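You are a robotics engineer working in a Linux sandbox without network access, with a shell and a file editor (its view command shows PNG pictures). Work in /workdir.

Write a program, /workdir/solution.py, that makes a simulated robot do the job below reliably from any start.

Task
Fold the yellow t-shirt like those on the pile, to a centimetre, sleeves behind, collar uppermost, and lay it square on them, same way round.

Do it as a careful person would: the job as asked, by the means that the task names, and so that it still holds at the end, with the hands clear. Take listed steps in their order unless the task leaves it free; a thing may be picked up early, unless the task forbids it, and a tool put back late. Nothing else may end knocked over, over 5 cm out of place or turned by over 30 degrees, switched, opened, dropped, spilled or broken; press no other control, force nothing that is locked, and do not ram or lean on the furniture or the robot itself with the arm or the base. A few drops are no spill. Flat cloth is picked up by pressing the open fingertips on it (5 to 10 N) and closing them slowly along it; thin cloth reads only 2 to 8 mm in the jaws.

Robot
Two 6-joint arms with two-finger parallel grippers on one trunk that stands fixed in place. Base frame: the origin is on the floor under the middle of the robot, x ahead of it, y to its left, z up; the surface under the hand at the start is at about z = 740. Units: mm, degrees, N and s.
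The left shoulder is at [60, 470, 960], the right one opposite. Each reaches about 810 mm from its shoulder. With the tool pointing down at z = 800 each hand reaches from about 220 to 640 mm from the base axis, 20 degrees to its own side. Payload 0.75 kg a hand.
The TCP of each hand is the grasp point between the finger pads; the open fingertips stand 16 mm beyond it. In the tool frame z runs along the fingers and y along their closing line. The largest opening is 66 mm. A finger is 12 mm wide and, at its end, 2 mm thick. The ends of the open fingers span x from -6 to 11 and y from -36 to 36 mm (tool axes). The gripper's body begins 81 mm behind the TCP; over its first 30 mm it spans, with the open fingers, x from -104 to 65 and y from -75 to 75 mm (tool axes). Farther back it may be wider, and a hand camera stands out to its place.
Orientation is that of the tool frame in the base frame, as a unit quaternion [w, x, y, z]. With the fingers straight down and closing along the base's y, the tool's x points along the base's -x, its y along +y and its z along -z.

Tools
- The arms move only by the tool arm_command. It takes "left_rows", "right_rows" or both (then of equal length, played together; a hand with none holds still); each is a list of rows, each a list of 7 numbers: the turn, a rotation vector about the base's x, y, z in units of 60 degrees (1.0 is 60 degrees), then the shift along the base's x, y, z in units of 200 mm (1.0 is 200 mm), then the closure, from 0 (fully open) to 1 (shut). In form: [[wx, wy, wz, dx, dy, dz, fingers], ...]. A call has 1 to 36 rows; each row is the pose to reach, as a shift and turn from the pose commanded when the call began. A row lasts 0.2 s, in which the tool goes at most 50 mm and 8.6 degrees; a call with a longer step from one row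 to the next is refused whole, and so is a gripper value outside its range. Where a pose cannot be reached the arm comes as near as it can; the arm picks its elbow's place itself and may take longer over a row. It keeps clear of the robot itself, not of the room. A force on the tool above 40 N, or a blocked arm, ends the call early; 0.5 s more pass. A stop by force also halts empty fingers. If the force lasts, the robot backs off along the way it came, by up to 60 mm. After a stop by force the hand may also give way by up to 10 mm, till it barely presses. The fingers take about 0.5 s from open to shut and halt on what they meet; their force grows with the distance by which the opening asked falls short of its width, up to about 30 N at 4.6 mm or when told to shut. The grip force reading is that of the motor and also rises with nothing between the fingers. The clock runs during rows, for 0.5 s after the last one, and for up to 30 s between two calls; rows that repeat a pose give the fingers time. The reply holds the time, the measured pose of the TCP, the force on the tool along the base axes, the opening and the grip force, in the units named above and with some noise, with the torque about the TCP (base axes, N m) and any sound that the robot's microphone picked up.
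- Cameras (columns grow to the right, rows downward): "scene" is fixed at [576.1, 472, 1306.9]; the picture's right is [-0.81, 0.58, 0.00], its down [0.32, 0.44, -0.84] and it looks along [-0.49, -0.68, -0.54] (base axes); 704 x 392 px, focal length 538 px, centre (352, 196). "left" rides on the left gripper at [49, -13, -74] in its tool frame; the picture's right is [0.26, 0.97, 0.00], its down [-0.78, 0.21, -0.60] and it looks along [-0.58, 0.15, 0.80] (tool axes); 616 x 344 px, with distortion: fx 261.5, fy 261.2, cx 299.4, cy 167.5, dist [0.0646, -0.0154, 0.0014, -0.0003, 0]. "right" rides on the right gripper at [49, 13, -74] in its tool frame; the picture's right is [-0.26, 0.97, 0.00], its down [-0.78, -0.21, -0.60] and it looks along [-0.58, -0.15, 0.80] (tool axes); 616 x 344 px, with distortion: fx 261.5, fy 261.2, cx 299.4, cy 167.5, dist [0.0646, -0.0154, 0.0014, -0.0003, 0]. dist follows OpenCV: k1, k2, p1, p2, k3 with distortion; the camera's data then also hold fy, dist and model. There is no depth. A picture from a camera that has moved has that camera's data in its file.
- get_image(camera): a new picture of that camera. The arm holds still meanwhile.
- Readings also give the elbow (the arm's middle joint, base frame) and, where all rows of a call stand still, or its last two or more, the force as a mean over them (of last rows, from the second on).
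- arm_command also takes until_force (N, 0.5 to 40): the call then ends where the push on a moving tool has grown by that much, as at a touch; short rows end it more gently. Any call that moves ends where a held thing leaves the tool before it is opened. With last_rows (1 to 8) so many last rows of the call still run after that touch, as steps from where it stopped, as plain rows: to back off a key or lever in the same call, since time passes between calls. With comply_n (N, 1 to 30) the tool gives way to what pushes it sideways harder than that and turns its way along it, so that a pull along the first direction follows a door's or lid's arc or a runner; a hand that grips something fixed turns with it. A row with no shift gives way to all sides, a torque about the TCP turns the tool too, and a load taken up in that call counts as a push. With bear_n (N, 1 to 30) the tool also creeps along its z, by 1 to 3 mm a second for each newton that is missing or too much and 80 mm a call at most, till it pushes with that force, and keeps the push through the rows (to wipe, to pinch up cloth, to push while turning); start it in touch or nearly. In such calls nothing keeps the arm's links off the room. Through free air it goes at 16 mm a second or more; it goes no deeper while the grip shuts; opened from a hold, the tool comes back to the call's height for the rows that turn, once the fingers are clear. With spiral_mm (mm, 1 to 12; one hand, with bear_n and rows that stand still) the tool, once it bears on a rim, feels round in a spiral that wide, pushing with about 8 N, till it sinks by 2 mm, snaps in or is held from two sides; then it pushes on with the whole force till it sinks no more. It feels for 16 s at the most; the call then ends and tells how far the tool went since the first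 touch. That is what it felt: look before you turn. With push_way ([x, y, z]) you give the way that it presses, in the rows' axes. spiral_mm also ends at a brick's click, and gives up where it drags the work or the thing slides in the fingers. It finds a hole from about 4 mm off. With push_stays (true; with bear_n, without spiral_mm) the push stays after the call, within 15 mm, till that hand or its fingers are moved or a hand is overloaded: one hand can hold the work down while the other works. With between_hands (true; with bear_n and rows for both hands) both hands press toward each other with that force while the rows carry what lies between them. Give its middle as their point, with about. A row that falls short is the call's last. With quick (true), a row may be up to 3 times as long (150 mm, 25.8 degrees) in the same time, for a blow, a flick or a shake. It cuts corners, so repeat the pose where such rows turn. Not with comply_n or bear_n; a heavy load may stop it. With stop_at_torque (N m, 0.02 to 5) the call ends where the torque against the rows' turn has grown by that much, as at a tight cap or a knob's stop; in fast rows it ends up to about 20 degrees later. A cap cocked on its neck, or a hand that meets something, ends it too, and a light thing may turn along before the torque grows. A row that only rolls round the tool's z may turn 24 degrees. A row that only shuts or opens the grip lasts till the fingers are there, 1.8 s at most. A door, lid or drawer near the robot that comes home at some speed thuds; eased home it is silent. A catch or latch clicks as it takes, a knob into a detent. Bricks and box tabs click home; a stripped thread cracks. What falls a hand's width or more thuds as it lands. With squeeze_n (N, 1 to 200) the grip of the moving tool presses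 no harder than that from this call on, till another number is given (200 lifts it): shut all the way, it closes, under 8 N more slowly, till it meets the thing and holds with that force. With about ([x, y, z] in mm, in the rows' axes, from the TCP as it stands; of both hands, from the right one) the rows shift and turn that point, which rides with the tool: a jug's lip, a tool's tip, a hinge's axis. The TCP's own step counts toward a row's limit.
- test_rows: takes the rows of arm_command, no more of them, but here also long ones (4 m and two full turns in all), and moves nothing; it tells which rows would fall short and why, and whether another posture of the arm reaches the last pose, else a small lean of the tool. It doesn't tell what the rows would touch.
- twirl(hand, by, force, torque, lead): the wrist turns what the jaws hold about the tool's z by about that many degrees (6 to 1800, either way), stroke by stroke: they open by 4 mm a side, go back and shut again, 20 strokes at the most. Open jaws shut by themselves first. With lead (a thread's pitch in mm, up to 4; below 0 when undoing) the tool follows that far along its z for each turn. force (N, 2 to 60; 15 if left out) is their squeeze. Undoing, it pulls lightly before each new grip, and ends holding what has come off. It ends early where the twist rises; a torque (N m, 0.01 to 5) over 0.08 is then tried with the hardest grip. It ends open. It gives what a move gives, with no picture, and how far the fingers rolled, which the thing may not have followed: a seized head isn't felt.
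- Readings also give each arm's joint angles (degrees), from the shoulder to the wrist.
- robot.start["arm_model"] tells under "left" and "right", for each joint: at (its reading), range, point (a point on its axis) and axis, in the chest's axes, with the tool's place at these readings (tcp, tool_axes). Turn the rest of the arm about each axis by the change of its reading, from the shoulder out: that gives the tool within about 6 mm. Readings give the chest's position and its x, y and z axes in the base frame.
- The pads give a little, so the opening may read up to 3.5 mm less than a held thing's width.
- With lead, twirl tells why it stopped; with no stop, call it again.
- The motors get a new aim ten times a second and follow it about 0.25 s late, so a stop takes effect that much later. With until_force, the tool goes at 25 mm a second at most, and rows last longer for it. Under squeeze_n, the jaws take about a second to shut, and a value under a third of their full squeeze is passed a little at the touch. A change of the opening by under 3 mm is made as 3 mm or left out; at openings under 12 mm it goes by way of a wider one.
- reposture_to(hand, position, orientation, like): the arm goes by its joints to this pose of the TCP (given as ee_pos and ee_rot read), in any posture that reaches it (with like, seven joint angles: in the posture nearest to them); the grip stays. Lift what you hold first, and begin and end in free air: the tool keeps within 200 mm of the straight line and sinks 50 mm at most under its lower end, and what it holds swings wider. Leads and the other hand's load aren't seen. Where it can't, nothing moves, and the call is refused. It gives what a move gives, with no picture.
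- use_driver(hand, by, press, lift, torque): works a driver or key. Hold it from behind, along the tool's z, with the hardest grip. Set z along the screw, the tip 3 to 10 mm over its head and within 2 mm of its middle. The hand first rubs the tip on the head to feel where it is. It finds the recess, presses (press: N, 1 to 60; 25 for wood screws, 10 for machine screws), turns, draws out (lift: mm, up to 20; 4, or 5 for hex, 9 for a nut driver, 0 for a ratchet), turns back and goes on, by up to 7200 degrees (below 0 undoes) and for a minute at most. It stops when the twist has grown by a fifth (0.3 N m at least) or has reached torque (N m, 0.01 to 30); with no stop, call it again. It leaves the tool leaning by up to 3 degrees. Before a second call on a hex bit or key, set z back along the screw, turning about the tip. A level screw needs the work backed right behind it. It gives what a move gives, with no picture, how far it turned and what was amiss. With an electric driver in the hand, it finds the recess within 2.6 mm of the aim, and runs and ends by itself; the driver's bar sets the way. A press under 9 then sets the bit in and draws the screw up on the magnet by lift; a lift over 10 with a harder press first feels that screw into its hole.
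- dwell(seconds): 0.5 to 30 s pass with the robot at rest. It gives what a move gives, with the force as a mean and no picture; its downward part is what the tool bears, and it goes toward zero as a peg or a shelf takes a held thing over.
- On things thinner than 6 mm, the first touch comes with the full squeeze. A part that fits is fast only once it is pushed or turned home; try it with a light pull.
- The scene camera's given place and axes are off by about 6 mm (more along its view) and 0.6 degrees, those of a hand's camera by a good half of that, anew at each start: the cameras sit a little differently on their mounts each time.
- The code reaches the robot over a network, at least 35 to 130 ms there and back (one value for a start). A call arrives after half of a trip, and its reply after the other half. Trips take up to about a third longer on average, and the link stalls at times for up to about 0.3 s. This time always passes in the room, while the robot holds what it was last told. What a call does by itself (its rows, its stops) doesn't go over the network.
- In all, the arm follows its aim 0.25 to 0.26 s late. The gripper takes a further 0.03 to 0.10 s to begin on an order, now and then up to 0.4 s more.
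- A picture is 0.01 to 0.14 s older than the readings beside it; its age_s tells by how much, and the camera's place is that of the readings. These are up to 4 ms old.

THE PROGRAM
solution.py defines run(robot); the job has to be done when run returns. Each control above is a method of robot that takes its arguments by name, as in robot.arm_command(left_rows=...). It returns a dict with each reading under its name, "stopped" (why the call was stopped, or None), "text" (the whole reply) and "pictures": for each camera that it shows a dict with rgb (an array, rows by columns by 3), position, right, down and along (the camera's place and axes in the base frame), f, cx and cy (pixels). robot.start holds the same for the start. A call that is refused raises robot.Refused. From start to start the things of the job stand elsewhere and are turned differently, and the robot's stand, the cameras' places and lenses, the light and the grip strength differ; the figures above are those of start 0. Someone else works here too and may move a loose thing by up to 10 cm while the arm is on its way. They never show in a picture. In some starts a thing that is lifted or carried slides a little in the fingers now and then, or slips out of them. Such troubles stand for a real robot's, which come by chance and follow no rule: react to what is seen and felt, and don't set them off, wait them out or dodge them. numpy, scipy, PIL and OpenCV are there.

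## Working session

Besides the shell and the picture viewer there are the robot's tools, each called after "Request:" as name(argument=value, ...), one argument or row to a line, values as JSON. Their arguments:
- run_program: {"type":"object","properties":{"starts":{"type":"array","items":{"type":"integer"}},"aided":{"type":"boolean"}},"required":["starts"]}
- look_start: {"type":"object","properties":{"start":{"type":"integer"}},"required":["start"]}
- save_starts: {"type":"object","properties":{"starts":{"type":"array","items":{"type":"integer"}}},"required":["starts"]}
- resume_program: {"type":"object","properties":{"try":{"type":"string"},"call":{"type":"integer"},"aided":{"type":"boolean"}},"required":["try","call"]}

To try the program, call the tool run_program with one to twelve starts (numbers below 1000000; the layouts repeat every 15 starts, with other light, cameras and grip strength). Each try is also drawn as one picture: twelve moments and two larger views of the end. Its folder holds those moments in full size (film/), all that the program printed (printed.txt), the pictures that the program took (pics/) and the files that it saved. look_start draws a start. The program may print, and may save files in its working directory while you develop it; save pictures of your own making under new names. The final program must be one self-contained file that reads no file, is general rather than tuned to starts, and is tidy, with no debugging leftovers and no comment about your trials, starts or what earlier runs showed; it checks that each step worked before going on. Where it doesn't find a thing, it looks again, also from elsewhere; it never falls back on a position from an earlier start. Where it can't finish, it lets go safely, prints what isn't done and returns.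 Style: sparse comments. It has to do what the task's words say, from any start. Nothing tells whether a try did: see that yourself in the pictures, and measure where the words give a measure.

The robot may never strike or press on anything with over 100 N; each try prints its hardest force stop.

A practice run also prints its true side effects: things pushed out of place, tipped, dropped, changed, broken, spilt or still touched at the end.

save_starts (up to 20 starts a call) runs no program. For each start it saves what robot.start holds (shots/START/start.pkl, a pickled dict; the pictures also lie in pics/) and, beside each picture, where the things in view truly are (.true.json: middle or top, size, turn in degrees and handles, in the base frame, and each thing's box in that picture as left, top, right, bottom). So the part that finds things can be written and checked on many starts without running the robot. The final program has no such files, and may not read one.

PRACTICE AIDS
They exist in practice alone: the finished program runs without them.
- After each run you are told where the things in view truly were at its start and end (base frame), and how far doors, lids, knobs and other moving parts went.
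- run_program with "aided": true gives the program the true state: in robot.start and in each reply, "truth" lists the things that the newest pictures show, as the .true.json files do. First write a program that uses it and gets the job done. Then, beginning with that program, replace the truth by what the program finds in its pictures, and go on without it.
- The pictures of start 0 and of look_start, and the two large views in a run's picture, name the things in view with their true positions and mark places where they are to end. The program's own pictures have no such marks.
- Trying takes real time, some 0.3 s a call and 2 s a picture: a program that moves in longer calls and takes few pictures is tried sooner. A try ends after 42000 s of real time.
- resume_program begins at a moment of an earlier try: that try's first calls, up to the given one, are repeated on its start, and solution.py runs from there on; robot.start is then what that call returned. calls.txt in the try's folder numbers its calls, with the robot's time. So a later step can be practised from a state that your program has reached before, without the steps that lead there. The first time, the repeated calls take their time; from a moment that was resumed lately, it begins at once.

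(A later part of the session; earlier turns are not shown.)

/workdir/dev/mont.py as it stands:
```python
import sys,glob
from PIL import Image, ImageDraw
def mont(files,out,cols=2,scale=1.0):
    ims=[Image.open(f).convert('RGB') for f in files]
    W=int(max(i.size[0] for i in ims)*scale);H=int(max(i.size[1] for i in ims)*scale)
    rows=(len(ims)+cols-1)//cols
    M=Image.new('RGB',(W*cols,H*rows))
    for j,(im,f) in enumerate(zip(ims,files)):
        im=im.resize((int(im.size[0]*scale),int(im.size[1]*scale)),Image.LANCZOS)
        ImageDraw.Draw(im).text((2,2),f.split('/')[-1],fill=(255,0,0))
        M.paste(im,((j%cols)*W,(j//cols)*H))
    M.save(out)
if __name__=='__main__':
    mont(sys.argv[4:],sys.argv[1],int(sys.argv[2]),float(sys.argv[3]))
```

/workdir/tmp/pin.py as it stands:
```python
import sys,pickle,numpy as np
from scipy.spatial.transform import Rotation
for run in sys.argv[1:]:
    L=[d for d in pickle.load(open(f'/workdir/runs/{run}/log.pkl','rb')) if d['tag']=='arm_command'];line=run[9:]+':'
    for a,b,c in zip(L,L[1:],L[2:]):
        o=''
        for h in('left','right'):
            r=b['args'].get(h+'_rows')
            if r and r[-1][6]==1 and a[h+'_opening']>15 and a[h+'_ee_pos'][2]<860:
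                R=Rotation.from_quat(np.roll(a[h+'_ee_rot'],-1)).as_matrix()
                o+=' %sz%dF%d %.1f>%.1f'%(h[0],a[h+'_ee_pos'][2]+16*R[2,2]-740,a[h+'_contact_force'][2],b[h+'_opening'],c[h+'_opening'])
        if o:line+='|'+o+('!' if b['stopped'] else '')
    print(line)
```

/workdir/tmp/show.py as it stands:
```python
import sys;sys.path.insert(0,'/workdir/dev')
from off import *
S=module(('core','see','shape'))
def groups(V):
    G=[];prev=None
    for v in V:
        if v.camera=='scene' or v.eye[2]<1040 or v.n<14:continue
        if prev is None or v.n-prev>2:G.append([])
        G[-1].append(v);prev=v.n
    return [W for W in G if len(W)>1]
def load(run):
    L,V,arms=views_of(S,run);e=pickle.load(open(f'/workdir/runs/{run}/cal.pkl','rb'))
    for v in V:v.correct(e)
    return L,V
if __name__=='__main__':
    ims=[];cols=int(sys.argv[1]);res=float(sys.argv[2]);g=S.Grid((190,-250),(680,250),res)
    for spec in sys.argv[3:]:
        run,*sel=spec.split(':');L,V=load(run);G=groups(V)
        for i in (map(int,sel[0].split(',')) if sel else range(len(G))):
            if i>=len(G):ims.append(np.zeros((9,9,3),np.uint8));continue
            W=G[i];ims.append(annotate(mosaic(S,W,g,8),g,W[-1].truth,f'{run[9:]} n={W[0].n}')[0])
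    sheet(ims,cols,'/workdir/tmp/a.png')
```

Request:
run_program(
  starts=[60,63,64,65,67,68,69,70,71,72,73,74],
  aided=true,
)

```text
start 60: the program ran to its end; ended at 204 s after 108 calls; force stops 1, the hardest at 42 N; side effects: none; picture: runs/018_start60/film.png
truly, at the start (base frame, mm): small yellow t-shirt middle [336.0, 7.0, 763.0], its own corners (two of the hem, then the upper outer ends) [[245.0, 19.0, 742.0], [291.0, -60.0, 755.0], [357.0, -94.0, 751.0], [338.0, 115.0, 741.0]], the middle of its top edge [425.0, -61.0, 754.0], 24% lying open; folded small t-shirt middle [333.0, -369.0, 791.0], turned -93.0 degrees; folded small t-shirt middle [335.0, -364.0, 770.0], turned -92.0 degrees; folded small t-shirt middle [328.0, -370.0, 750.0], turned -94.0 degrees
truly, at the end (base frame, mm): small yellow t-shirt middle [441.0, 1.0, 749.0], its own corners (two of the hem, then the upper outer ends) [[621.0, 79.0, 750.0], [624.0, -48.0, 751.0], [376.0, -59.0, 749.0], [363.0, 18.0, 757.0]], the middle of its top edge [270.0, -26.0, 742.0], 53% lying open; folded small t-shirt middle [333.0, -369.0, 791.0], turned -93.0 degrees; folded small t-shirt middle [335.0, -364.0, 770.0], turned -92.0 degrees; folded small t-shirt middle [328.0, -370.0, 750.0], turned -94.0 degrees
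  [102] STOPPED stopped in row 4 (left hand): the force on the tool passed its limit at 42 N (the readings are from after the 
real time 2596

start 63: the program ran to its end; ended at 177 s after 91 calls; force stops 0; side effects: tee pile was pushed out of place; picture: runs/018_start63/film.png
truly, at the start (base frame, mm): small yellow t-shirt middle [419.0, 7.0, 763.0], its own corners (two of the hem, then the upper outer ends) [[330.0, 26.0, 742.0], [369.0, -57.0, 755.0], [433.0, -96.0, 751.0], [430.0, 114.0, 741.0]], the middle of its top edge [503.0, -68.0, 754.0], 24% lying open; folded small t-shirt middle [420.0, -316.0, 791.0], turned -106.0 degrees; folded small t-shirt middle [419.0, -312.0, 770.0], turned -105.0 degrees; folded small t-shirt middle [412.0, -317.0, 750.0], turned -107.0 degrees
truly, at the end (base frame, mm): small yellow t-shirt middle [405.0, -5.0, 748.0], its own corners (two of the hem, then the upper outer ends) [[613.0, 73.0, 754.0], [549.0, -156.0, 742.0], [300.0, -33.0, 763.0], [313.0, 2.0, 757.0]], the middle of its top edge [238.0, -17.0, 742.0], 61% lying open; folded small t-shirt middle [405.0, -371.0, 791.0], turned -106.0 degrees; folded small t-shirt middle [405.0, -367.0, 770.0], turned -105.0 degrees; folded small t-shirt middle [399.0, -367.0, 750.0], turned -108.0 degrees
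no strip
real time 2207

start 64: the program ran to its end; ended at 192 s after 98 calls; force stops 0; side effects: none; picture: runs/018_start64/film.png
truly, at the start (base frame, mm): small yellow t-shirt middle [433.0, -40.0, 763.0], its own corners (two of the hem, then the upper outer ends) [[350.0, -76.0, 742.0], [430.0, -120.0, 755.0], [505.0, -115.0, 751.0], [379.0, 53.0, 741.0]], the middle of its top edge [545.0, -51.0, 754.0], 24% lying open; folded small t-shirt middle [380.0, -417.0, 791.0], turned -84.0 degrees; folded small t-shirt middle [381.0, -408.0, 770.0], turned -83.0 degrees; folded small t-shirt middle [376.0, -415.0, 750.0], turned -86.0 degrees
truly, at the end (base frame, mm): small yellow t-shirt middle [540.0, -7.0, 756.0], its own corners (two of the hem, then the upper outer ends) [[622.0, 35.0, 762.0], [611.0, -39.0, 758.0], [537.0, -51.0, 761.0], [527.0, 46.0, 764.0]], the middle of its top edge [635.0, 2.0, 758.0], 28% lying open; folded small t-shirt middle [380.0, -417.0, 791.0], turned -84.0 degrees; folded small t-shirt middle [381.0, -408.0, 770.0], turned -83.0 degrees; folded small t-shirt middle [376.0, -415.0, 750.0], turned -86.0 degrees
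real time 2539

start 65: the program ran to its end; ended at 208 s after 105 calls; force stops 0; side effects: none; picture: runs/018_start65/film.png
truly, at the start (base frame, mm): small yellow t-shirt middle [381.0, -5.0, 763.0], its own corners (two of the hem, then the upper outer ends) [[290.0, -11.0, 742.0], [351.0, -79.0, 755.0], [423.0, -100.0, 751.0], [361.0, 101.0, 741.0]], the middle of its top edge [482.0, -53.0, 754.0], 24% lying open; folded small t-shirt middle [326.0, -330.0, 791.0], turned -77.0 degrees; folded small t-shirt middle [325.0, -321.0, 770.0], turned -76.0 degrees; folded small t-shirt middle [321.0, -329.0, 750.0], turned -79.0 degrees; shallow washing basket middle [670.0, 445.0, 767.0], turned -84.0 degrees
truly, at the end (base frame, mm): small yellow t-shirt middle [547.0, 6.0, 755.0], its own corners (two of the hem, then the upper outer ends) [[622.0, 29.0, 754.0], [615.0, -33.0, 748.0], [555.0, 6.0, 752.0], [516.0, 37.0, 750.0]], the middle of its top edge [574.0, -1.0, 763.0], 27% lying open; folded small t-shirt middle [328.0, -354.0, 791.0], turned -82.0 degrees; folded small t-shirt middle [328.0, -346.0, 770.0], turned -81.0 degrees; folded small t-shirt middle [325.0, -347.0, 750.0], turned -83.0 degrees
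real time 2443

start 67: the program ran to its end; ended at 180 s after 101 calls; force stops 0; side effects: tee pile was pushed out of place; picture: runs/018_start67/film.png
truly, at the start (base frame, mm): small yellow t-shirt middle [352.0, -69.0, 763.0], its own corners (two of the hem, then the upper outer ends) [[262.0, -82.0, 742.0], [328.0, -146.0, 755.0], [401.0, -161.0, 751.0], [324.0, 35.0, 741.0]], the middle of its top edge [457.0, -110.0, 754.0], 24% lying open; folded small t-shirt middle [444.0, -279.0, 791.0], turned -63.0 degrees; folded small t-shirt middle [441.0, -275.0, 770.0], turned -62.0 degrees; folded small t-shirt middle [439.0, -281.0, 750.0], turned -64.0 degrees
truly, at the end (base frame, mm): small yellow t-shirt middle [533.0, -2.0, 754.0], its own corners (two of the hem, then the upper outer ends) [[586.0, 63.0, 747.0], [568.0, -17.0, 747.0], [609.0, 14.0, 751.0], [583.0, -24.0, 753.0]], the middle of its top edge [523.0, -4.0, 755.0], 25% lying open; folded small t-shirt middle [453.0, -344.0, 791.0], turned -92.0 degrees; folded small t-shirt middle [455.0, -340.0, 770.0], turned -91.0 degrees; folded small t-shirt middle [452.0, -339.0, 750.0], turned -92.0 degrees
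real time 2276

start 68: the program ran to its end; ended at 234 s after 119 calls; force stops 0; side effects: tee pile was pushed out of place; picture: runs/018_start68/film.png
truly, at the start (base frame, mm): small yellow t-shirt middle [403.0, -7.0, 763.0], its own corners (two of the hem, then the upper outer ends) [[312.0, -12.0, 742.0], [371.0, -82.0, 755.0], [443.0, -103.0, 751.0], [384.0, 99.0, 741.0]], the middle of its top edge [503.0, -58.0, 754.0], 24% lying open; folded small t-shirt middle [436.0, -234.0, 791.0], turned -99.0 degrees; folded small t-shirt middle [437.0, -229.0, 770.0], turned -97.0 degrees; folded small t-shirt middle [430.0, -234.0, 750.0], turned -100.0 degrees
truly, at the end (base frame, mm): small yellow t-shirt middle [523.0, 17.0, 755.0], its own corners (two of the hem, then the upper outer ends) [[612.0, 32.0, 748.0], [610.0, 5.0, 749.0], [503.0, -38.0, 748.0], [487.0, 83.0, 760.0]], the middle of its top edge [615.0, 16.0, 749.0], 29% lying open; folded small t-shirt middle [415.0, -354.0, 791.0], turned -94.0 degrees; folded small t-shirt middle [416.0, -350.0, 770.0], turned -92.0 degrees; folded small t-shirt middle [411.0, -351.0, 750.0], turned -96.0 degrees
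real time 2795

start 69: the program ran to its end; ended at 95 s after 45 calls; force stops 0; side effects: tee pile was pushed out of place; picture: runs/018_start69/film.png
truly, at the start (base frame, mm): small yellow t-shirt middle [350.0, 28.0, 763.0], its own corners (two of the hem, then the upper outer ends) [[259.0, 19.0, 742.0], [322.0, -48.0, 755.0], [395.0, -65.0, 751.0], [327.0, 133.0, 741.0]], the middle of its top edge [453.0, -17.0, 754.0], 24% lying open; folded small t-shirt middle [341.0, -170.0, 791.0], turned -106.0 degrees; folded small t-shirt middle [341.0, -166.0, 770.0], turned -105.0 degrees; folded small t-shirt middle [334.0, -170.0, 750.0], turned -107.0 degrees
truly, at the end (base frame, mm): small yellow t-shirt middle [390.0, 19.0, 751.0], its own corners (two of the hem, then the upper outer ends) [[433.0, 168.0, 748.0], [438.0, 41.0, 741.0], [393.0, -209.0, 763.0], [399.0, 201.0, 741.0]], the middle of its top edge [503.0, -1.0, 742.0], 49% lying open; folded small t-shirt middle [313.0, -352.0, 791.0], turned -81.0 degrees; folded small t-shirt middle [314.0, -344.0, 770.0], turned -80.0 degrees; folded small t-shirt middle [315.0, -345.0, 750.0], turned -84.0 degrees
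not open
real time 986

start 70: the program ran to its end; ended at 164 s after 89 calls; force stops 0; side effects: none; picture: runs/018_start70/film.png
truly, at the start (base frame, mm): small yellow t-shirt middle [425.0, -96.0, 763.0], its own corners (two of the hem, then the upper outer ends) [[334.0, -102.0, 742.0], [394.0, -171.0, 755.0], [466.0, -192.0, 751.0], [406.0, 9.0, 741.0]], the middle of its top edge [525.0, -146.0, 754.0], 24% lying open; folded small t-shirt middle [504.0, -377.0, 791.0], turned -88.0 degrees; folded small t-shirt middle [505.0, -371.0, 770.0], turned -87.0 degrees; folded small t-shirt middle [500.0, -379.0, 750.0], turned -90.0 degrees
truly, at the end (base frame, mm): small yellow t-shirt middle [556.0, -21.0, 755.0], its own corners (two of the hem, then the upper outer ends) [[609.0, 20.0, 748.0], [564.0, -123.0, 746.0], [587.0, -19.0, 748.0], [560.0, -30.0, 751.0]], the middle of its top edge [571.0, -17.0, 763.0], 26% lying open
real time 2220

start 71: the program ran to its end; ended at 187 s after 98 calls; force stops 0; side effects: tee pile was pushed out of place; picture: runs/018_start71/film.png
truly, at the start (base frame, mm): small yellow t-shirt middle [390.0, 34.0, 763.0], its own corners (two of the hem, then the upper outer ends) [[299.0, 42.0, 742.0], [348.0, -35.0, 755.0], [416.0, -67.0, 751.0], [387.0, 141.0, 741.0]], the middle of its top edge [482.0, -31.0, 754.0], 24% lying open; folded small t-shirt middle [472.0, -287.0, 791.0], turned -59.0 degrees; folded small t-shirt middle [468.0, -286.0, 770.0], turned -58.0 degrees; folded small t-shirt middle [467.0, -293.0, 750.0], turned -61.0 degrees
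truly, at the end (base frame, mm): small yellow t-shirt middle [560.0, 9.0, 756.0], its own corners (two of the hem, then the upper outer ends) [[625.0, 92.0, 748.0], [605.0, -57.0, 742.0], [573.0, -53.0, 759.0], [562.0, -4.0, 748.0]], the middle of its top edge [657.0, 10.0, 742.0], 29% lying open; folded small t-shirt middle [493.0, -379.0, 791.0], turned -75.0 degrees; folded small t-shirt middle [492.0, -371.0, 770.0], turned -74.0 degrees; folded small t-shirt middle [490.0, -371.0, 750.0], turned -76.0 degrees
real time 2335

start 72: the program ran to its end; ended at 189 s after 99 calls; force stops 0; side effects: tee pile was pushed out of place; picture: runs/018_start72/film.png
truly, at the start (base frame, mm): small yellow t-shirt middle [314.0, -13.0, 763.0], its own corners (two of the hem, then the upper outer ends) [[234.0, -56.0, 742.0], [318.0, -94.0, 755.0], [392.0, -82.0, 751.0], [252.0, 75.0, 741.0]], the middle of its top edge [426.0, -15.0, 754.0], 24% lying open; folded small t-shirt middle [366.0, -243.0, 791.0], turned -87.0 degrees; folded small t-shirt middle [367.0, -236.0, 770.0], turned -86.0 degrees; folded small t-shirt middle [362.0, -244.0, 750.0], turned -89.0 degrees
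truly, at the end (base frame, mm): small yellow t-shirt middle [525.0, 2.0, 755.0], its own corners (two of the hem, then the upper outer ends) [[624.0, 57.0, 746.0], [630.0, -51.0, 757.0], [498.0, -74.0, 760.0], [490.0, 75.0, 756.0]], the middle of its top edge [613.0, -3.0, 756.0], 32% lying open; folded small t-shirt middle [371.0, -343.0, 791.0], turned -90.0 degrees; folded small t-shirt middle [372.0, -338.0, 770.0], turned -89.0 degrees
real time 2440

start 73: the program ran to its end; ended at 164 s after 84 calls; force stops 0; side effects: tee pile was pushed out of place; picture: runs/018_start73/film.png
truly, at the start (base frame, mm): small yellow t-shirt middle [367.0, -86.0, 763.0], its own corners (two of the hem, then the upper outer ends) [[276.0, -89.0, 742.0], [334.0, -160.0, 755.0], [406.0, -183.0, 751.0], [352.0, 20.0, 741.0]], the middle of its top edge [467.0, -139.0, 754.0], 24% lying open; folded small t-shirt middle [457.0, -324.0, 791.0], turned -121.0 degrees; folded small t-shirt middle [455.0, -320.0, 770.0], turned -120.0 degrees; folded small t-shirt middle [446.0, -320.0, 750.0], turned -123.0 degrees
truly, at the end (base frame, mm): small yellow t-shirt middle [556.0, 11.0, 754.0], its own corners (two of the hem, then the upper outer ends) [[626.0, 110.0, 756.0], [618.0, -68.0, 758.0], [571.0, 8.0, 752.0], [570.0, 28.0, 749.0]], the middle of its top edge [575.0, 6.0, 771.0], 29% lying open; folded small t-shirt middle [432.0, -380.0, 791.0], turned -107.0 degrees; folded small t-shirt middle [432.0, -376.0, 770.0], turned -106.0 degrees
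real time 2173

start 74: the program ran to its end; ended at 171 s after 91 calls; force stops 0; side effects: none; picture: runs/018_start74/film.png
truly, at the start (base frame, mm): small yellow t-shirt middle [343.0, -44.0, 763.0], its own corners (two of the hem, then the upper outer ends) [[254.0, -27.0, 742.0], [295.0, -109.0, 755.0], [359.0, -147.0, 751.0], [352.0, 63.0, 741.0]], the middle of its top edge [428.0, -118.0, 754.0], 24% lying open; folded small t-shirt middle [353.0, -411.0, 791.0], turned -90.0 degrees; folded small t-shirt middle [354.0, -406.0, 770.0], turned -89.0 degrees; folded small t-shirt middle [349.0, -412.0, 750.0], turned -92.0 degrees
truly, at the end (base frame, mm): small yellow t-shirt middle [543.0, -4.0, 757.0], its own corners (two of the hem, then the upper outer ends) [[556.0, 55.0, 746.0], [557.0, -83.0, 754.0], [547.0, -81.0, 749.0], [529.0, 57.0, 744.0]], the middle of its top edge [571.0, -7.0, 772.0], 26% lying open; folded small t-shirt middle [353.0, -411.0, 791.0], turned -90.0 degrees; folded small t-shirt middle [354.0, -406.0, 770.0], turned -89.0 degrees; folded small t-shirt middle [349.0, -412.0, 750.0], turned -92.0 degrees
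real time 2484
```

```bash
cd /workdir; python3 tmp/show.py 8 2.1 018_start{60,63,64,65,67,68}; cp tmp/a.png tmp/b.png;  python3 tmp/show.py 8 2.1 018_start{70,71,72,73,74,69}; python3 tmp/pin.py 018_start{60,63,64,65,67,68,70,71,72,73,74}
```

```text
60:| lz1F6 4.6>39.3 rz0F25 2.0>39.9| lz0F11 2.3>2.3 rz1F24 2.6>2.6| lz2F11 2.0>2.0 rz0F14 2.3>2.3| lz2F8 2.3>2.3 rz0F13 2.3>2.3| lz1F8 3.0>3.0 rz0F17 3.3>3.3| lz0F10 6.3>65.3 rz0F18 3.3>66.0!
63:| lz4F10 4.3>40.2 rz-1F14 1.9>39.7| lz3F7 0.0>0.0 rz0F20 2.7>2.7| lz2F6 1.9>1.9 rz3F11 2.4>2.4| lz2F7 1.9>1.6 rz1F16 4.3>4.3
64:| lz3F10 3.6>39.2 rz3F8 2.0>39.8| lz2F14 2.4>2.4 rz8F11 2.2>2.2| lz2F7 1.8>1.8 rz6F7 2.2>2.0| lz1F13 2.2>2.2 rz3F8 3.2>3.2| lz3F8 2.0>2.0 rz6F9 2.2>2.2| lz1F10 2.4>2.4 rz4F7 3.2>3.2
65:| lz2F8 3.8>39.4 rz0F18 2.2>39.2| lz2F7 2.2>2.2 rz1F11 2.9>2.9| lz1F5 2.1>1.9 rz2F13 2.2>2.1| lz1F7 2.1>2.1 rz1F10 1.9>1.9| lz1F7 2.2>2.2 rz0F11 3.0>3.0| lz3F9 2.4>2.4 rz2F15 5.8>2.9
67:| lz3F14 3.8>39.7 rz4F9 2.6>39.4| lz5F14 4.2>4.2 rz4F10 2.6>2.6| lz2F12 1.9>1.9 rz3F12 1.9>1.9| rz3F9 1.9>1.9| lz4F12 2.9>2.9 rz4F12 3.5>3.5
68:| lz1F8 3.8>39.8 rz0F12 1.8>39.8| lz2F9 2.0>2.0 rz0F9 2.6>2.6| lz0F9 2.3>2.2 rz5F5 3.7>2.7| lz1F7 1.8>1.8 rz7F3 2.3>2.3| lz2F9 2.4>2.4 rz4F4 3.3>3.3| lz3F8 3.2>2.8 rz5F2 2.6>2.5
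70:| lz6F9 4.2>39.5 rz2F13 1.8>39.9| lz6F8 2.1>2.1 rz3F10 2.4>2.4| lz4F6 2.1>2.1 rz2F8 2.4>2.4| lz4F8 2.8>2.4 rz2F10 2.4>2.4| lz3F11 2.8>2.8 rz3F15 3.5>3.5
71:| lz3F13 4.1>39.8 rz4F9 1.9>40.0| lz2F14 0.0>0.0 rz4F8 2.0>2.0| lz6F10 1.5>1.4 rz3F8 2.2>2.2| lz2F14 3.7>3.7 rz4F14 1.4>1.4| lz4F8 2.4>2.4 rz5F9 2.6>2.6| lz4F14 2.2>2.2 rz3F11 2.4>2.4
72:| lz1F9 5.0>27.0 rz1F13 2.2>25.9| lz3F8 2.9>2.9 rz2F12 2.5>2.5| lz2F7 2.2>2.2 rz5F10 2.2>2.2| lz3F9 2.2>2.2 rz6F9 2.2>2.2| lz1F12 3.2>3.2 rz1F11 5.0>5.0| lz4F7 2.5>2.5 rz3F11 2.9>2.5
73:| lz1F8 4.3>40.0 rz5F10 3.4>39.4| lz2F11 2.5>2.5 rz5F10 2.5>2.5| lz1F9 1.6>1.1 rz4F8 3.8>3.8| lz2F12 2.5>2.4 rz2F8 4.0>4.0| lz1F11 1.9>1.9 rz3F9 4.0>4.0
74:| lz1F10 4.0>40.0 rz0F16 1.7>39.6| lz1F9 2.6>2.6 rz1F12 2.5>2.5| lz2F8 2.2>2.1 rz1F8 2.5>2.5| lz0F8 2.3>2.3 rz1F9 2.0>2.0| lz0F11 3.2>3.2 rz1F11 2.9>2.9| lz0F9 2.3>2.2 rz2F15 2.7>2.6
```

View /workdir/tmp/b.png

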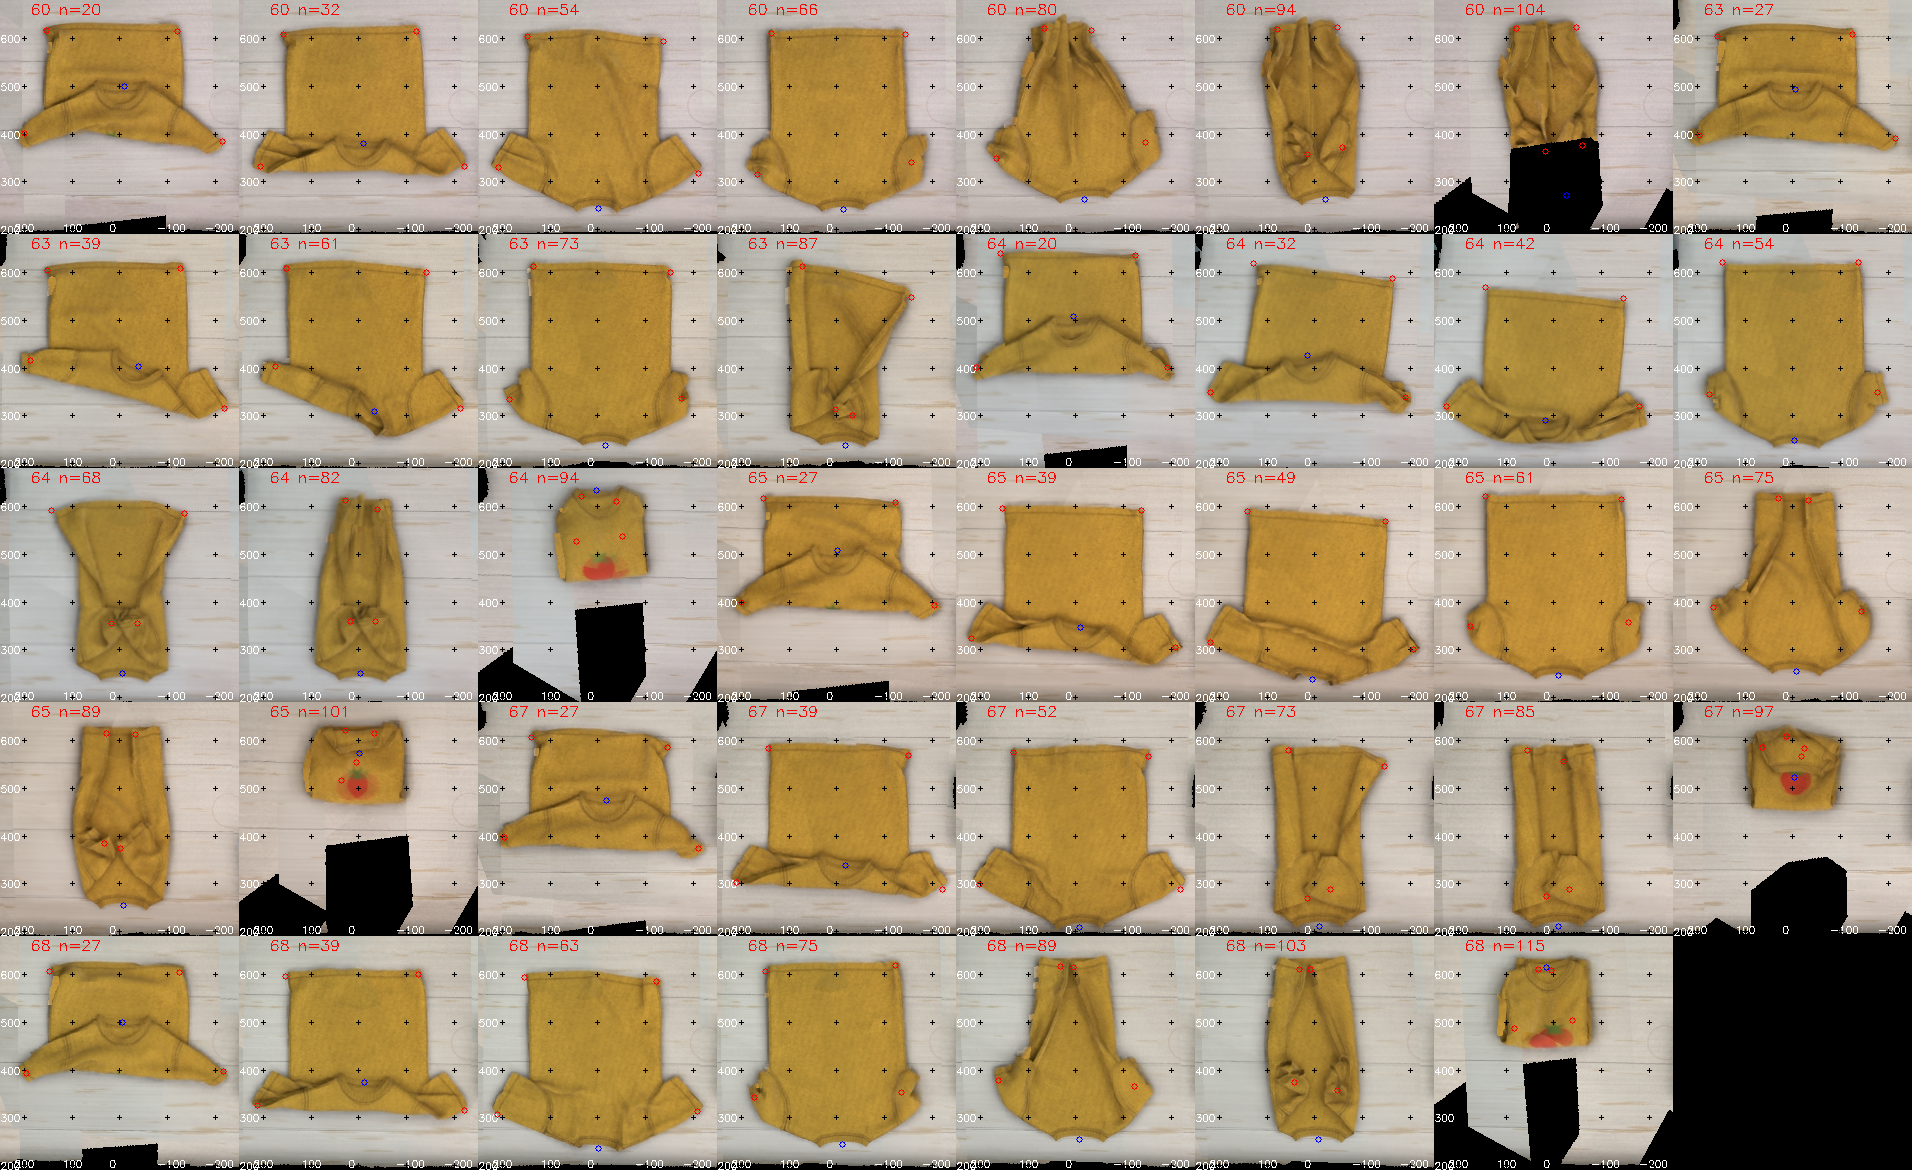

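View /workdir/tmp/a.png

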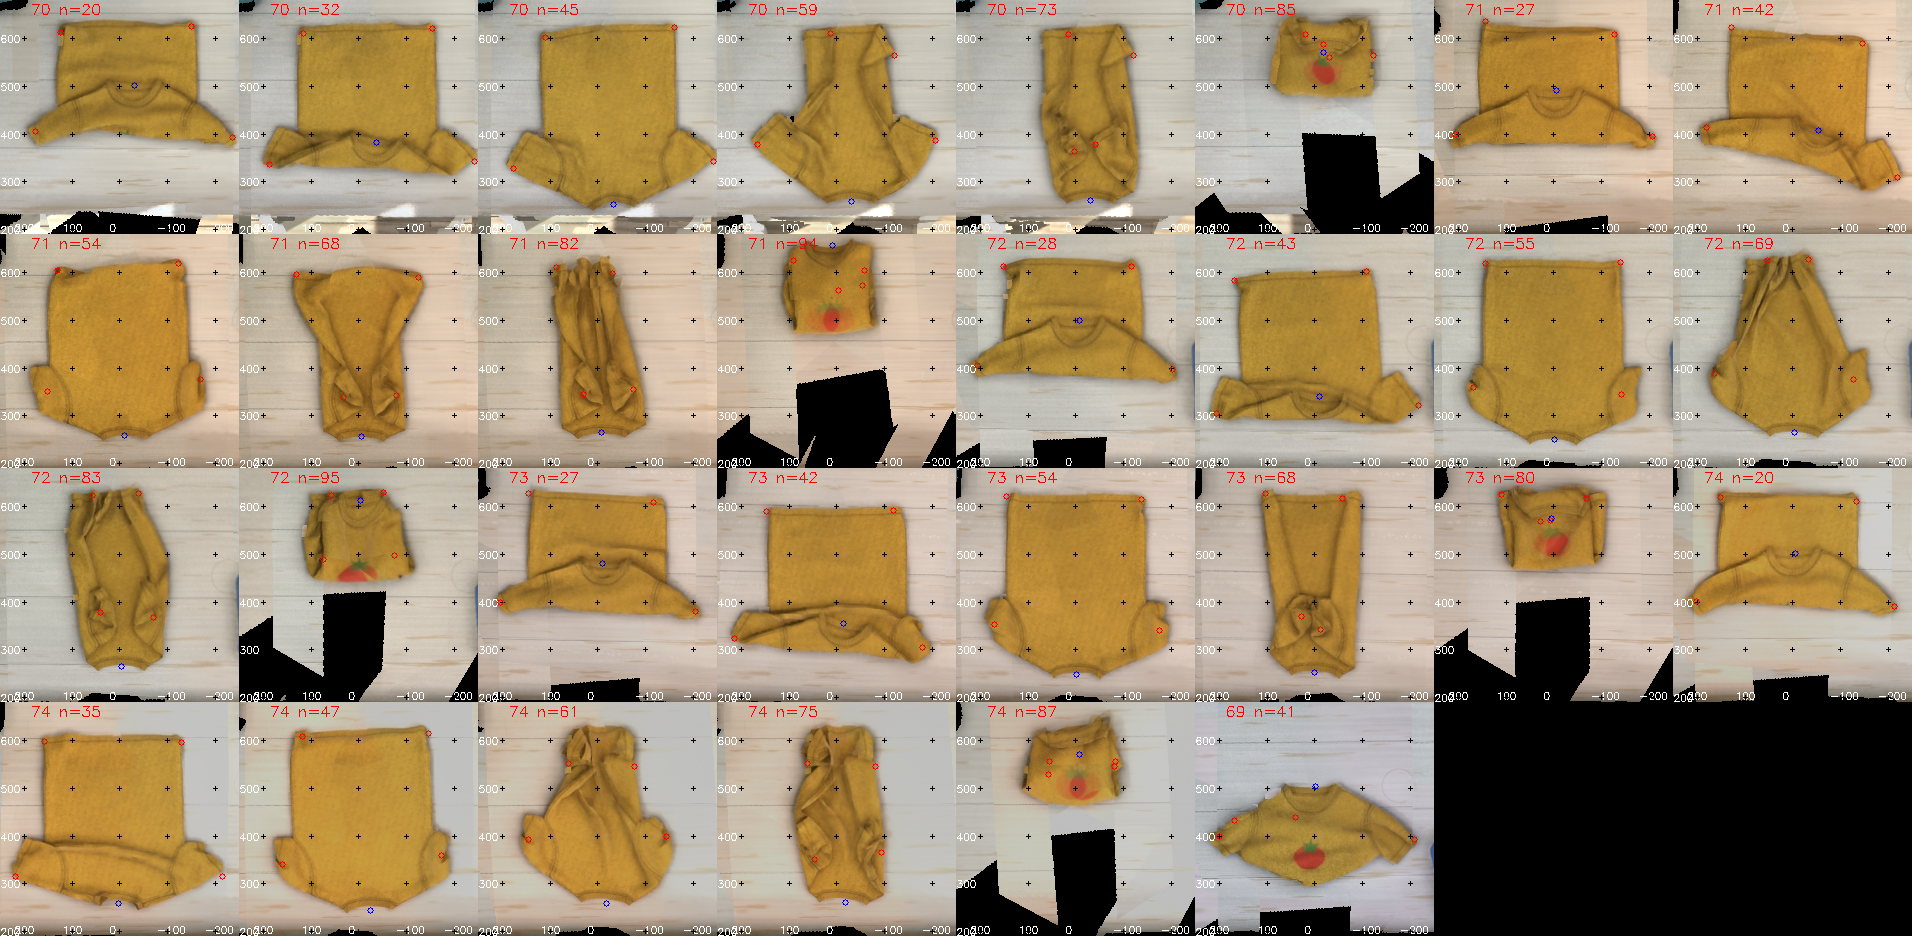

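```bash
cd /workdir; python3 tmp/show.py 3 0.9 018_start67:2,3,4 018_start70:2 018_start64:6 018_start68:6; grep -v "^\[" runs/018_start67/notes.txt | cut -c1-200; sed -n '/^\[4[2-9]\]/p' runs/018_start67/notes.txt;  sed -n '/^\[3[5-9]\]/p;/^\[4[0-2]\]/p' runs/018_start70/notes.txt; echo; tail -12 runs/018_start69/notes.txt | cut -c1-200; grep flat runs/018_start{60,68,70}/notes.txt
```

```text
{'comb': ('mid', 3, 0), 'du': -18, 'hd': 90}
cal 538
push right (462-169j) (505-253j) 285
   pile [(453, -344, 791, -2), (455, -340, 770, -1), (452, -339, 750, -2)]
   truth {'top_z': 771, 'own_corners': [[607, 139, 745], [585, -147, 751], [374, -211, 741], [396, 196, 742]], 'lies_open': 0.64, 'neck': [475, -17, 746]}
hem [617.16801114 -10.59167114] -2.7889592983621654 3.6495458063652975
   truth {'top_z': 770, 'own_corners': [[584, 144, 742], [569, -151, 750], [288, -222, 749], [303, 210, 748]], 'lies_open': 0.82, 'neck': [338, -17, 752]}
hem [590.6073928   -8.39855414] -2.7369278172754283 2.233929712793686
   truth {'top_z': 760, 'own_corners': [[575, 132, 752], [568, -152, 751], [288, -220, 750], [299, 203, 746]], 'lies_open': 0.93, 'neck': [208, -7, 742]}
hem [586.72224895  -9.52150517] 0.8435766841948812 4.533581077207289
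flat [205.27595462  -8.48332888] -0.05293474205818723 4.108632474096589
sleeve 214.0
sleeve 207.5
   !! right hand out of reach, approached as far as the arm can: row 7 (row 7: the arm would meet the other arm; short by 14.0 mm and 0.0 degrees)
   !! the right forearm leant on something, up to 8 N
   !! right hand out of reach, approached as far as the arm can: row 1 (row 1: the arm would meet the other arm; short by 36.0 mm and 2.0 degrees)
   !! the right forearm leant on something, up to 8 N
   !! right hand out of reach, approached as far as the arm can: row 1 (row 1: the arm would meet the other arm; short by 35.0 mm and 1.0 degrees)
   !! the right forearm leant on something, up to 8 N
   !! right hand out of reach, approached as far as the arm can: row 1 (row 1: the arm would meet the other arm; short by 47.0 mm and 1.0 degrees)
   !! the right forearm leant on something, up to 9 N
   !! right hand out of reach, approached as far as the arm can: row 1 (row 1: the arm would meet the other arm; short by 45.0 mm and 1.0 degrees)
   !! the right forearm leant on something, up to 9 N
   !! right hand out of reach, approached as far as the arm can: row 1 (row 1: the arm would meet the other arm; short by 44.0 mm and 1.0 degrees)
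   !! the right forearm leant on something, up to 9 N
   !! right hand out of reach, approached as far as the arm can: row 1 (row 1: the arm would meet the other arm; short by 45.0 mm and 2.0 degrees)
   !! the right forearm leant on something, up to 9 N
   !! right hand out of reach, approached as far as the arm can: row 1 (row 1: the arm would meet the other arm; short by 35.0 mm and 2.0 degrees)
   !! the right forearm leant on something, up to 6 N
   !! right hand out of reach, approached as far as the arm can: row 19 (row 19: joint 5 at its end (1 is at the shoulder); short by 7.0 mm and 8.0 degrees)
   truth {'top_z': 769, 'own_corners': [[579, 56, 750], [547, -147, 752], [269, 16, 761], [287, -32, 745]], 'lies_open': 0.58, 'neck': [210, -9, 742]}
widths [92.  86.  86.  86.5 90.  96. ] [ 96.5  92.5  88.5  85.5 101.5 107. ]
   truth {'top_z': 770, 'own_corners': [[579, 55, 750], [557, -20, 758], [272, 16, 761], [287, -32, 745]], 'lies_open': 0.55, 'neck': [210, -9, 742]}
widths [94. 86. 86. 86. 90. 96.] [96.5 94.5 90.5 87.5 80.5 74.5]
half [45.5 72. ]
half [ 47.5 -74.5]
   truth {'top_z': 798, 'own_corners': [[586, 63, 747], [568, -17, 747], [609, 14, 751], [583, -24, 753]], 'lies_open': 0.25, 'neck': [523, -4, 755]}
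packet [534.  -2.] [77.5 79.5 75.5] [73.  84.5 81. ] [89.5 93.5 95.5] [85. 93. 99.]
[44] t=88.6 r=7 rows=11 | l [552   6 846] e[ 293  -11 -232] F[-5  3  2] o0.0
[45] t=90.2 r=13 rows=5 | l [555   0 748] e[   2   -1 -100] F[-8  6 12] o0.0
[46] t=93.2 r=53 rows=12 | r [400  -7 842] e[ 174  311 -234] F[ -8 -11   0] o65.9
[47] t=94.7 r=41 rows=5 | r [361  -6 758] e[-43  -5 -86] F[ 9 13 -3] o65.9
[48] t=96.7 r=56 rows=7 | r [328  -1 745] e[-36  -1 -29] F[ 9 12 -2] o65.9
[49] t=99.3 r=52 rows=10 | r [254   5 866] e[-69  -3 109] F[-1  0 -4] o65.9
[37] t=71.2 r=8 rows=13 | l [598   1 850] e[ 323    8 -232] F[-8  6  4] o0.0
[38] t=73.0 r=13 rows=5 | l [605  -5 755] e[   3   -1 -100] F[-4  4 11] o0.0
[39] t=76.1 r=54 rows=12 | r [446 -27 841] e[ 188  312 -235] F[3 2 3] o66.1
[40] t=77.7 r=40 rows=5 | r [409 -32 770] e[-36  -9 -71] F[-10 -13   2] o66.1
[41] t=79.9 r=64 rows=8 | r [352 -31 746] e[-53  -7 -26] F[12  9  1] o66.1
[42] t=82.5 r=54 rows=10 | r [253 -27 859] e[-87  -7 108] F[ 0  1 -4] o66.1

[32] t=68.5 r=7 rows=4 | r [ 287 -232  866] e[ -6  30 120] F[ 0  0 -4] o0.0
[33] t=72.6 r=13 rows=17 | r [ 244 -356 1100] e[ -47 -128  230] F[1 1 1] o65.7
   pile [(313, -352, 791, 9), (314, -344, 770, 10), (315, -345, 750, 6)]
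[35] t=75.7 r=10 rows=12 | l [307 109 884] e[ -28 -262 -156] F[-2  4  0] o40.0 | r [404 -60 885] e[ 162  300 -207] F[-7 -6  0] o62.7
[36] t=77.1 r=4 rows=4 | l [311 105 793] e[  1   3 -91] F[ 2 -1  3] o40.0 | r [407 -59 797] e[  1  -3 -88] F[2 1 2] o62.7
[37] t=78.5 r=69 rows=4 | l [313 101 746] e[  2   0 -43] F[-1  3 12] o40.0 | r [408 -58 747] e[  0  -1 -44] F[-7 -8 12] o61.9
[38] t=80.7 r=175 rows=8 | l [309 106 764] e[-4  6 27] F[ 1 -2 -4] o4.3 | r [405 -59 761] e[-5 -4 23] F[ 7  6 -5] o1.6
[39] t=88.7 r=349 rows=35 | l [382 213 846] e[ 69 113  74] F[ 0 -1 -4] o39.8 | r [ 375 -220  849] e[ -34 -165   75] F[ 0  0 -5] o39.7
[40] t=91.2 r=8 rows=9 | l [ 495  183 1075] e[107 -28 222] F[ 6 -4  5] o65.6 | r [ 487 -195 1079] e[107  24 224] F[-1 -1  0] o65.7
[43] t=94.7 r=9 rows=12 | l [ 322   -9 1073] e[-171 -192   -6] F[-1  0 -2] o65.6 | r [ 305 -323 1076] e[-182 -127   -1] F[5 4 3] o65.7
   truth {'top_z': 775, 'own_corners': [[433, 168, 748], [438, 41, 741], [393, -209, 763], [399, 201, 741]], 'lies_open': 0.49, 'neck': [503, -1, 742]}
hem [488.97318639   7.46583967] 0.7278713436540599 14.542988414250678
runs/018_start60/notes.txt:flat [233.20063608  -0.99822378] 1.042767331430222 6.485945086680028
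runs/018_start60/notes.txt:flat [236.30931129  -9.63055791] 1.7034611401839008 2.661735445162421
runs/018_start68/notes.txt:flat [222.20227751   9.47463734] -1.300202268265127 7.1043161003108315
runs/018_start68/notes.txt:flat [239.70812855  -9.39632722] 2.247972991371751 2.477356644019337
runs/018_start70/notes.txt:flat [243.15039203 -36.29115244] 2.8314719945356916 3.68388601376117
```

View /workdir/tmp/a.png

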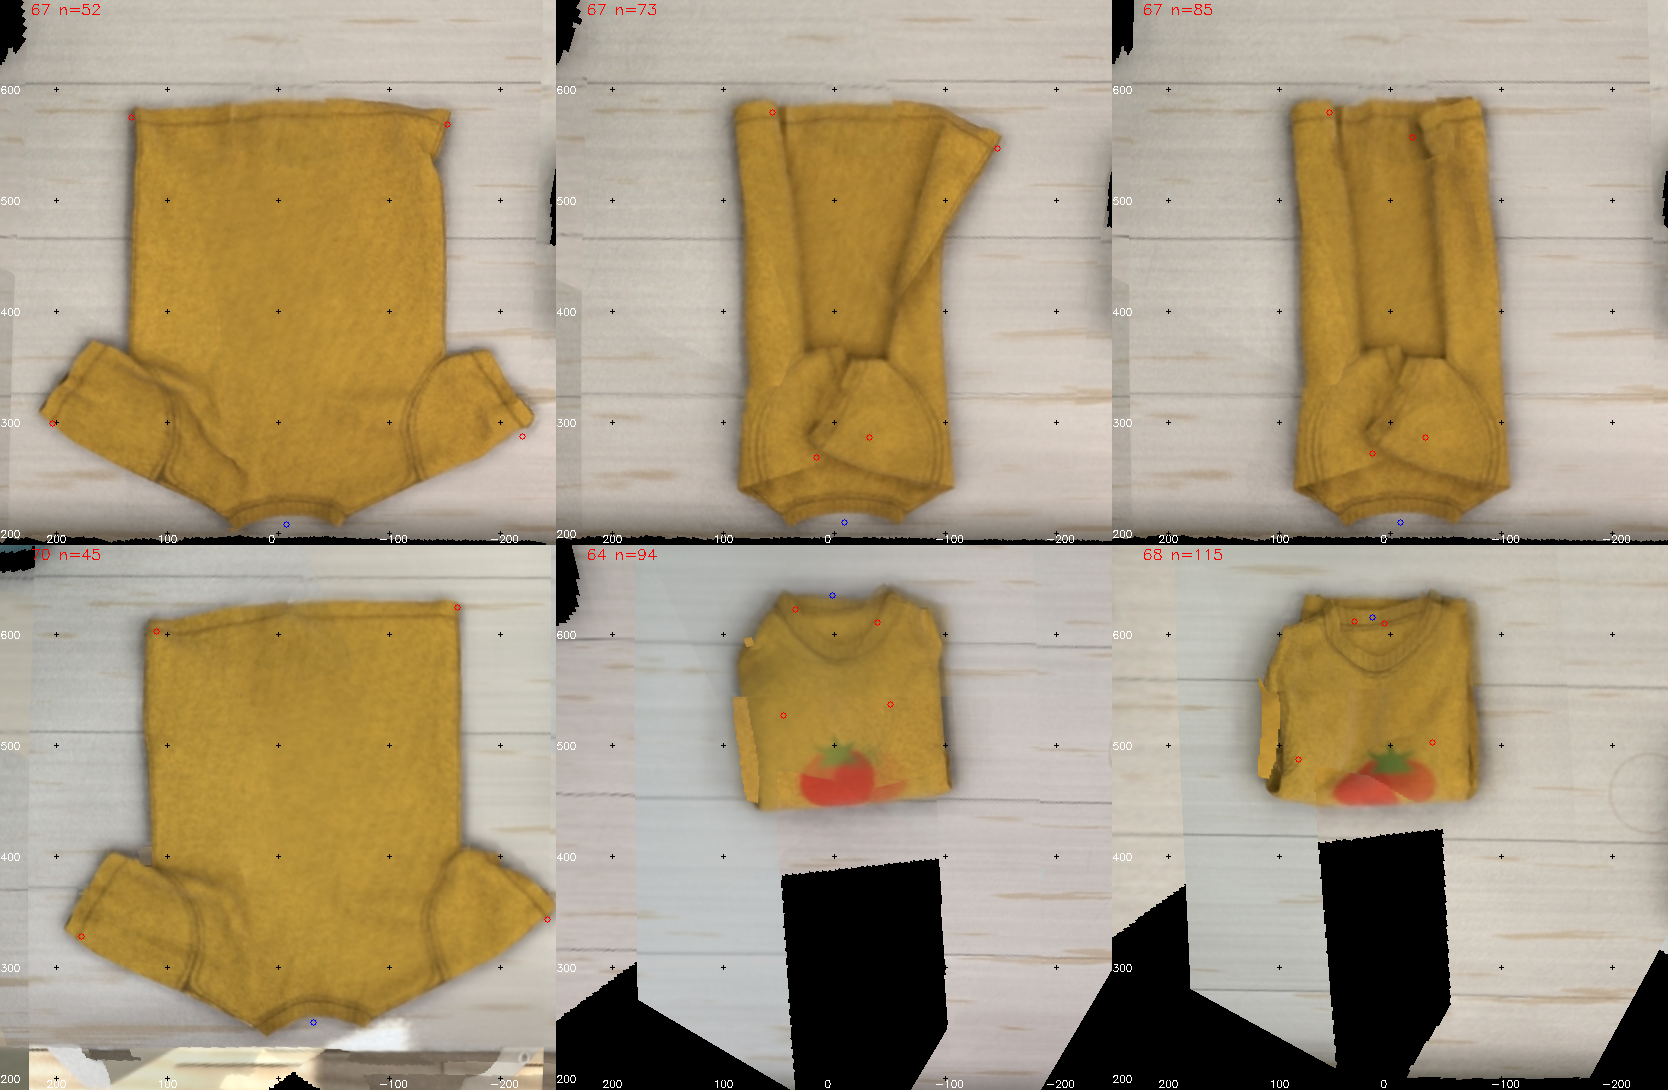

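```bash
cd /workdir; ls runs/018_start69/film; python3 dev/mont.py tmp/a.png 4 0.62 runs/018_start69/film/*.png; python3 - <<'E'
import pickle
for r in('018_start69','016_start54'):
  L=pickle.load(open(f'/workdir/runs/{r}/log.pkl','rb'));p=None
  for d in L:
    for t in d.get('truth') or []:
        if 'yellow' in t['name']:
            s=str(t['own_corners'])+str(t['neck'])
            if s!=p:print(d.get('n'),s)
            p=s
E
```

```text
00_0s.png
01_2s.png
02_31s.png
03_37s.png
04_43s.png
05_48s.png
06_59s.png
07_67s.png
08_73s.png
09_79s.png
10_95s.png
11_95s.png
None [[259.0, 19.0, 742.0], [322.0, -48.0, 755.0], [395.0, -65.0, 751.0], [327.0, 133.0, 741.0]][453.0, -17.0, 754.0]
24 [[259.0, 19.0, 742.0], [322.0, -47.0, 755.0], [395.0, -65.0, 751.0], [327.0, 133.0, 741.0]][453.0, -17.0, 754.0]
37 [[259.0, 19.0, 742.0], [322.0, -45.0, 761.0], [396.0, -63.0, 748.0], [329.0, 132.0, 740.0]][453.0, -17.0, 754.0]
38 [[258.0, 19.0, 742.0], [324.0, -43.0, 756.0], [404.0, -60.0, 760.0], [307.0, 126.0, 753.0]][452.0, -11.0, 757.0]
39 [[433.0, 168.0, 748.0], [438.0, 41.0, 741.0], [393.0, -209.0, 763.0], [399.0, 201.0, 741.0]][503.0, -1.0, 742.0]
None [[259.0, 19.0, 742.0], [322.0, -47.0, 755.0], [395.0, -65.0, 751.0], [327.0, 133.0, 741.0]][453.0, -17.0, 754.0]
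30 [[259.0, 19.0, 742.0], [322.0, -47.0, 754.0], [395.0, -65.0, 751.0], [327.0, 133.0, 741.0]][453.0, -17.0, 754.0]
31 [[259.0, 19.0, 742.0], [322.0, -47.0, 755.0], [395.0, -65.0, 751.0], [327.0, 133.0, 741.0]][453.0, -17.0, 754.0]
52 [[259.0, 19.0, 742.0], [323.0, -46.0, 760.0], [395.0, -64.0, 744.0], [331.0, 130.0, 741.0]][453.0, -17.0, 754.0]
53 [[258.0, 19.0, 742.0], [324.0, -45.0, 755.0], [405.0, -65.0, 761.0], [312.0, 130.0, 749.0]][452.0, -12.0, 757.0]
54 [[529.0, 164.0, 749.0], [500.0, 26.0, 744.0], [380.0, -207.0, 742.0], [397.0, 203.0, 741.0]][500.0, -6.0, 756.0]
```

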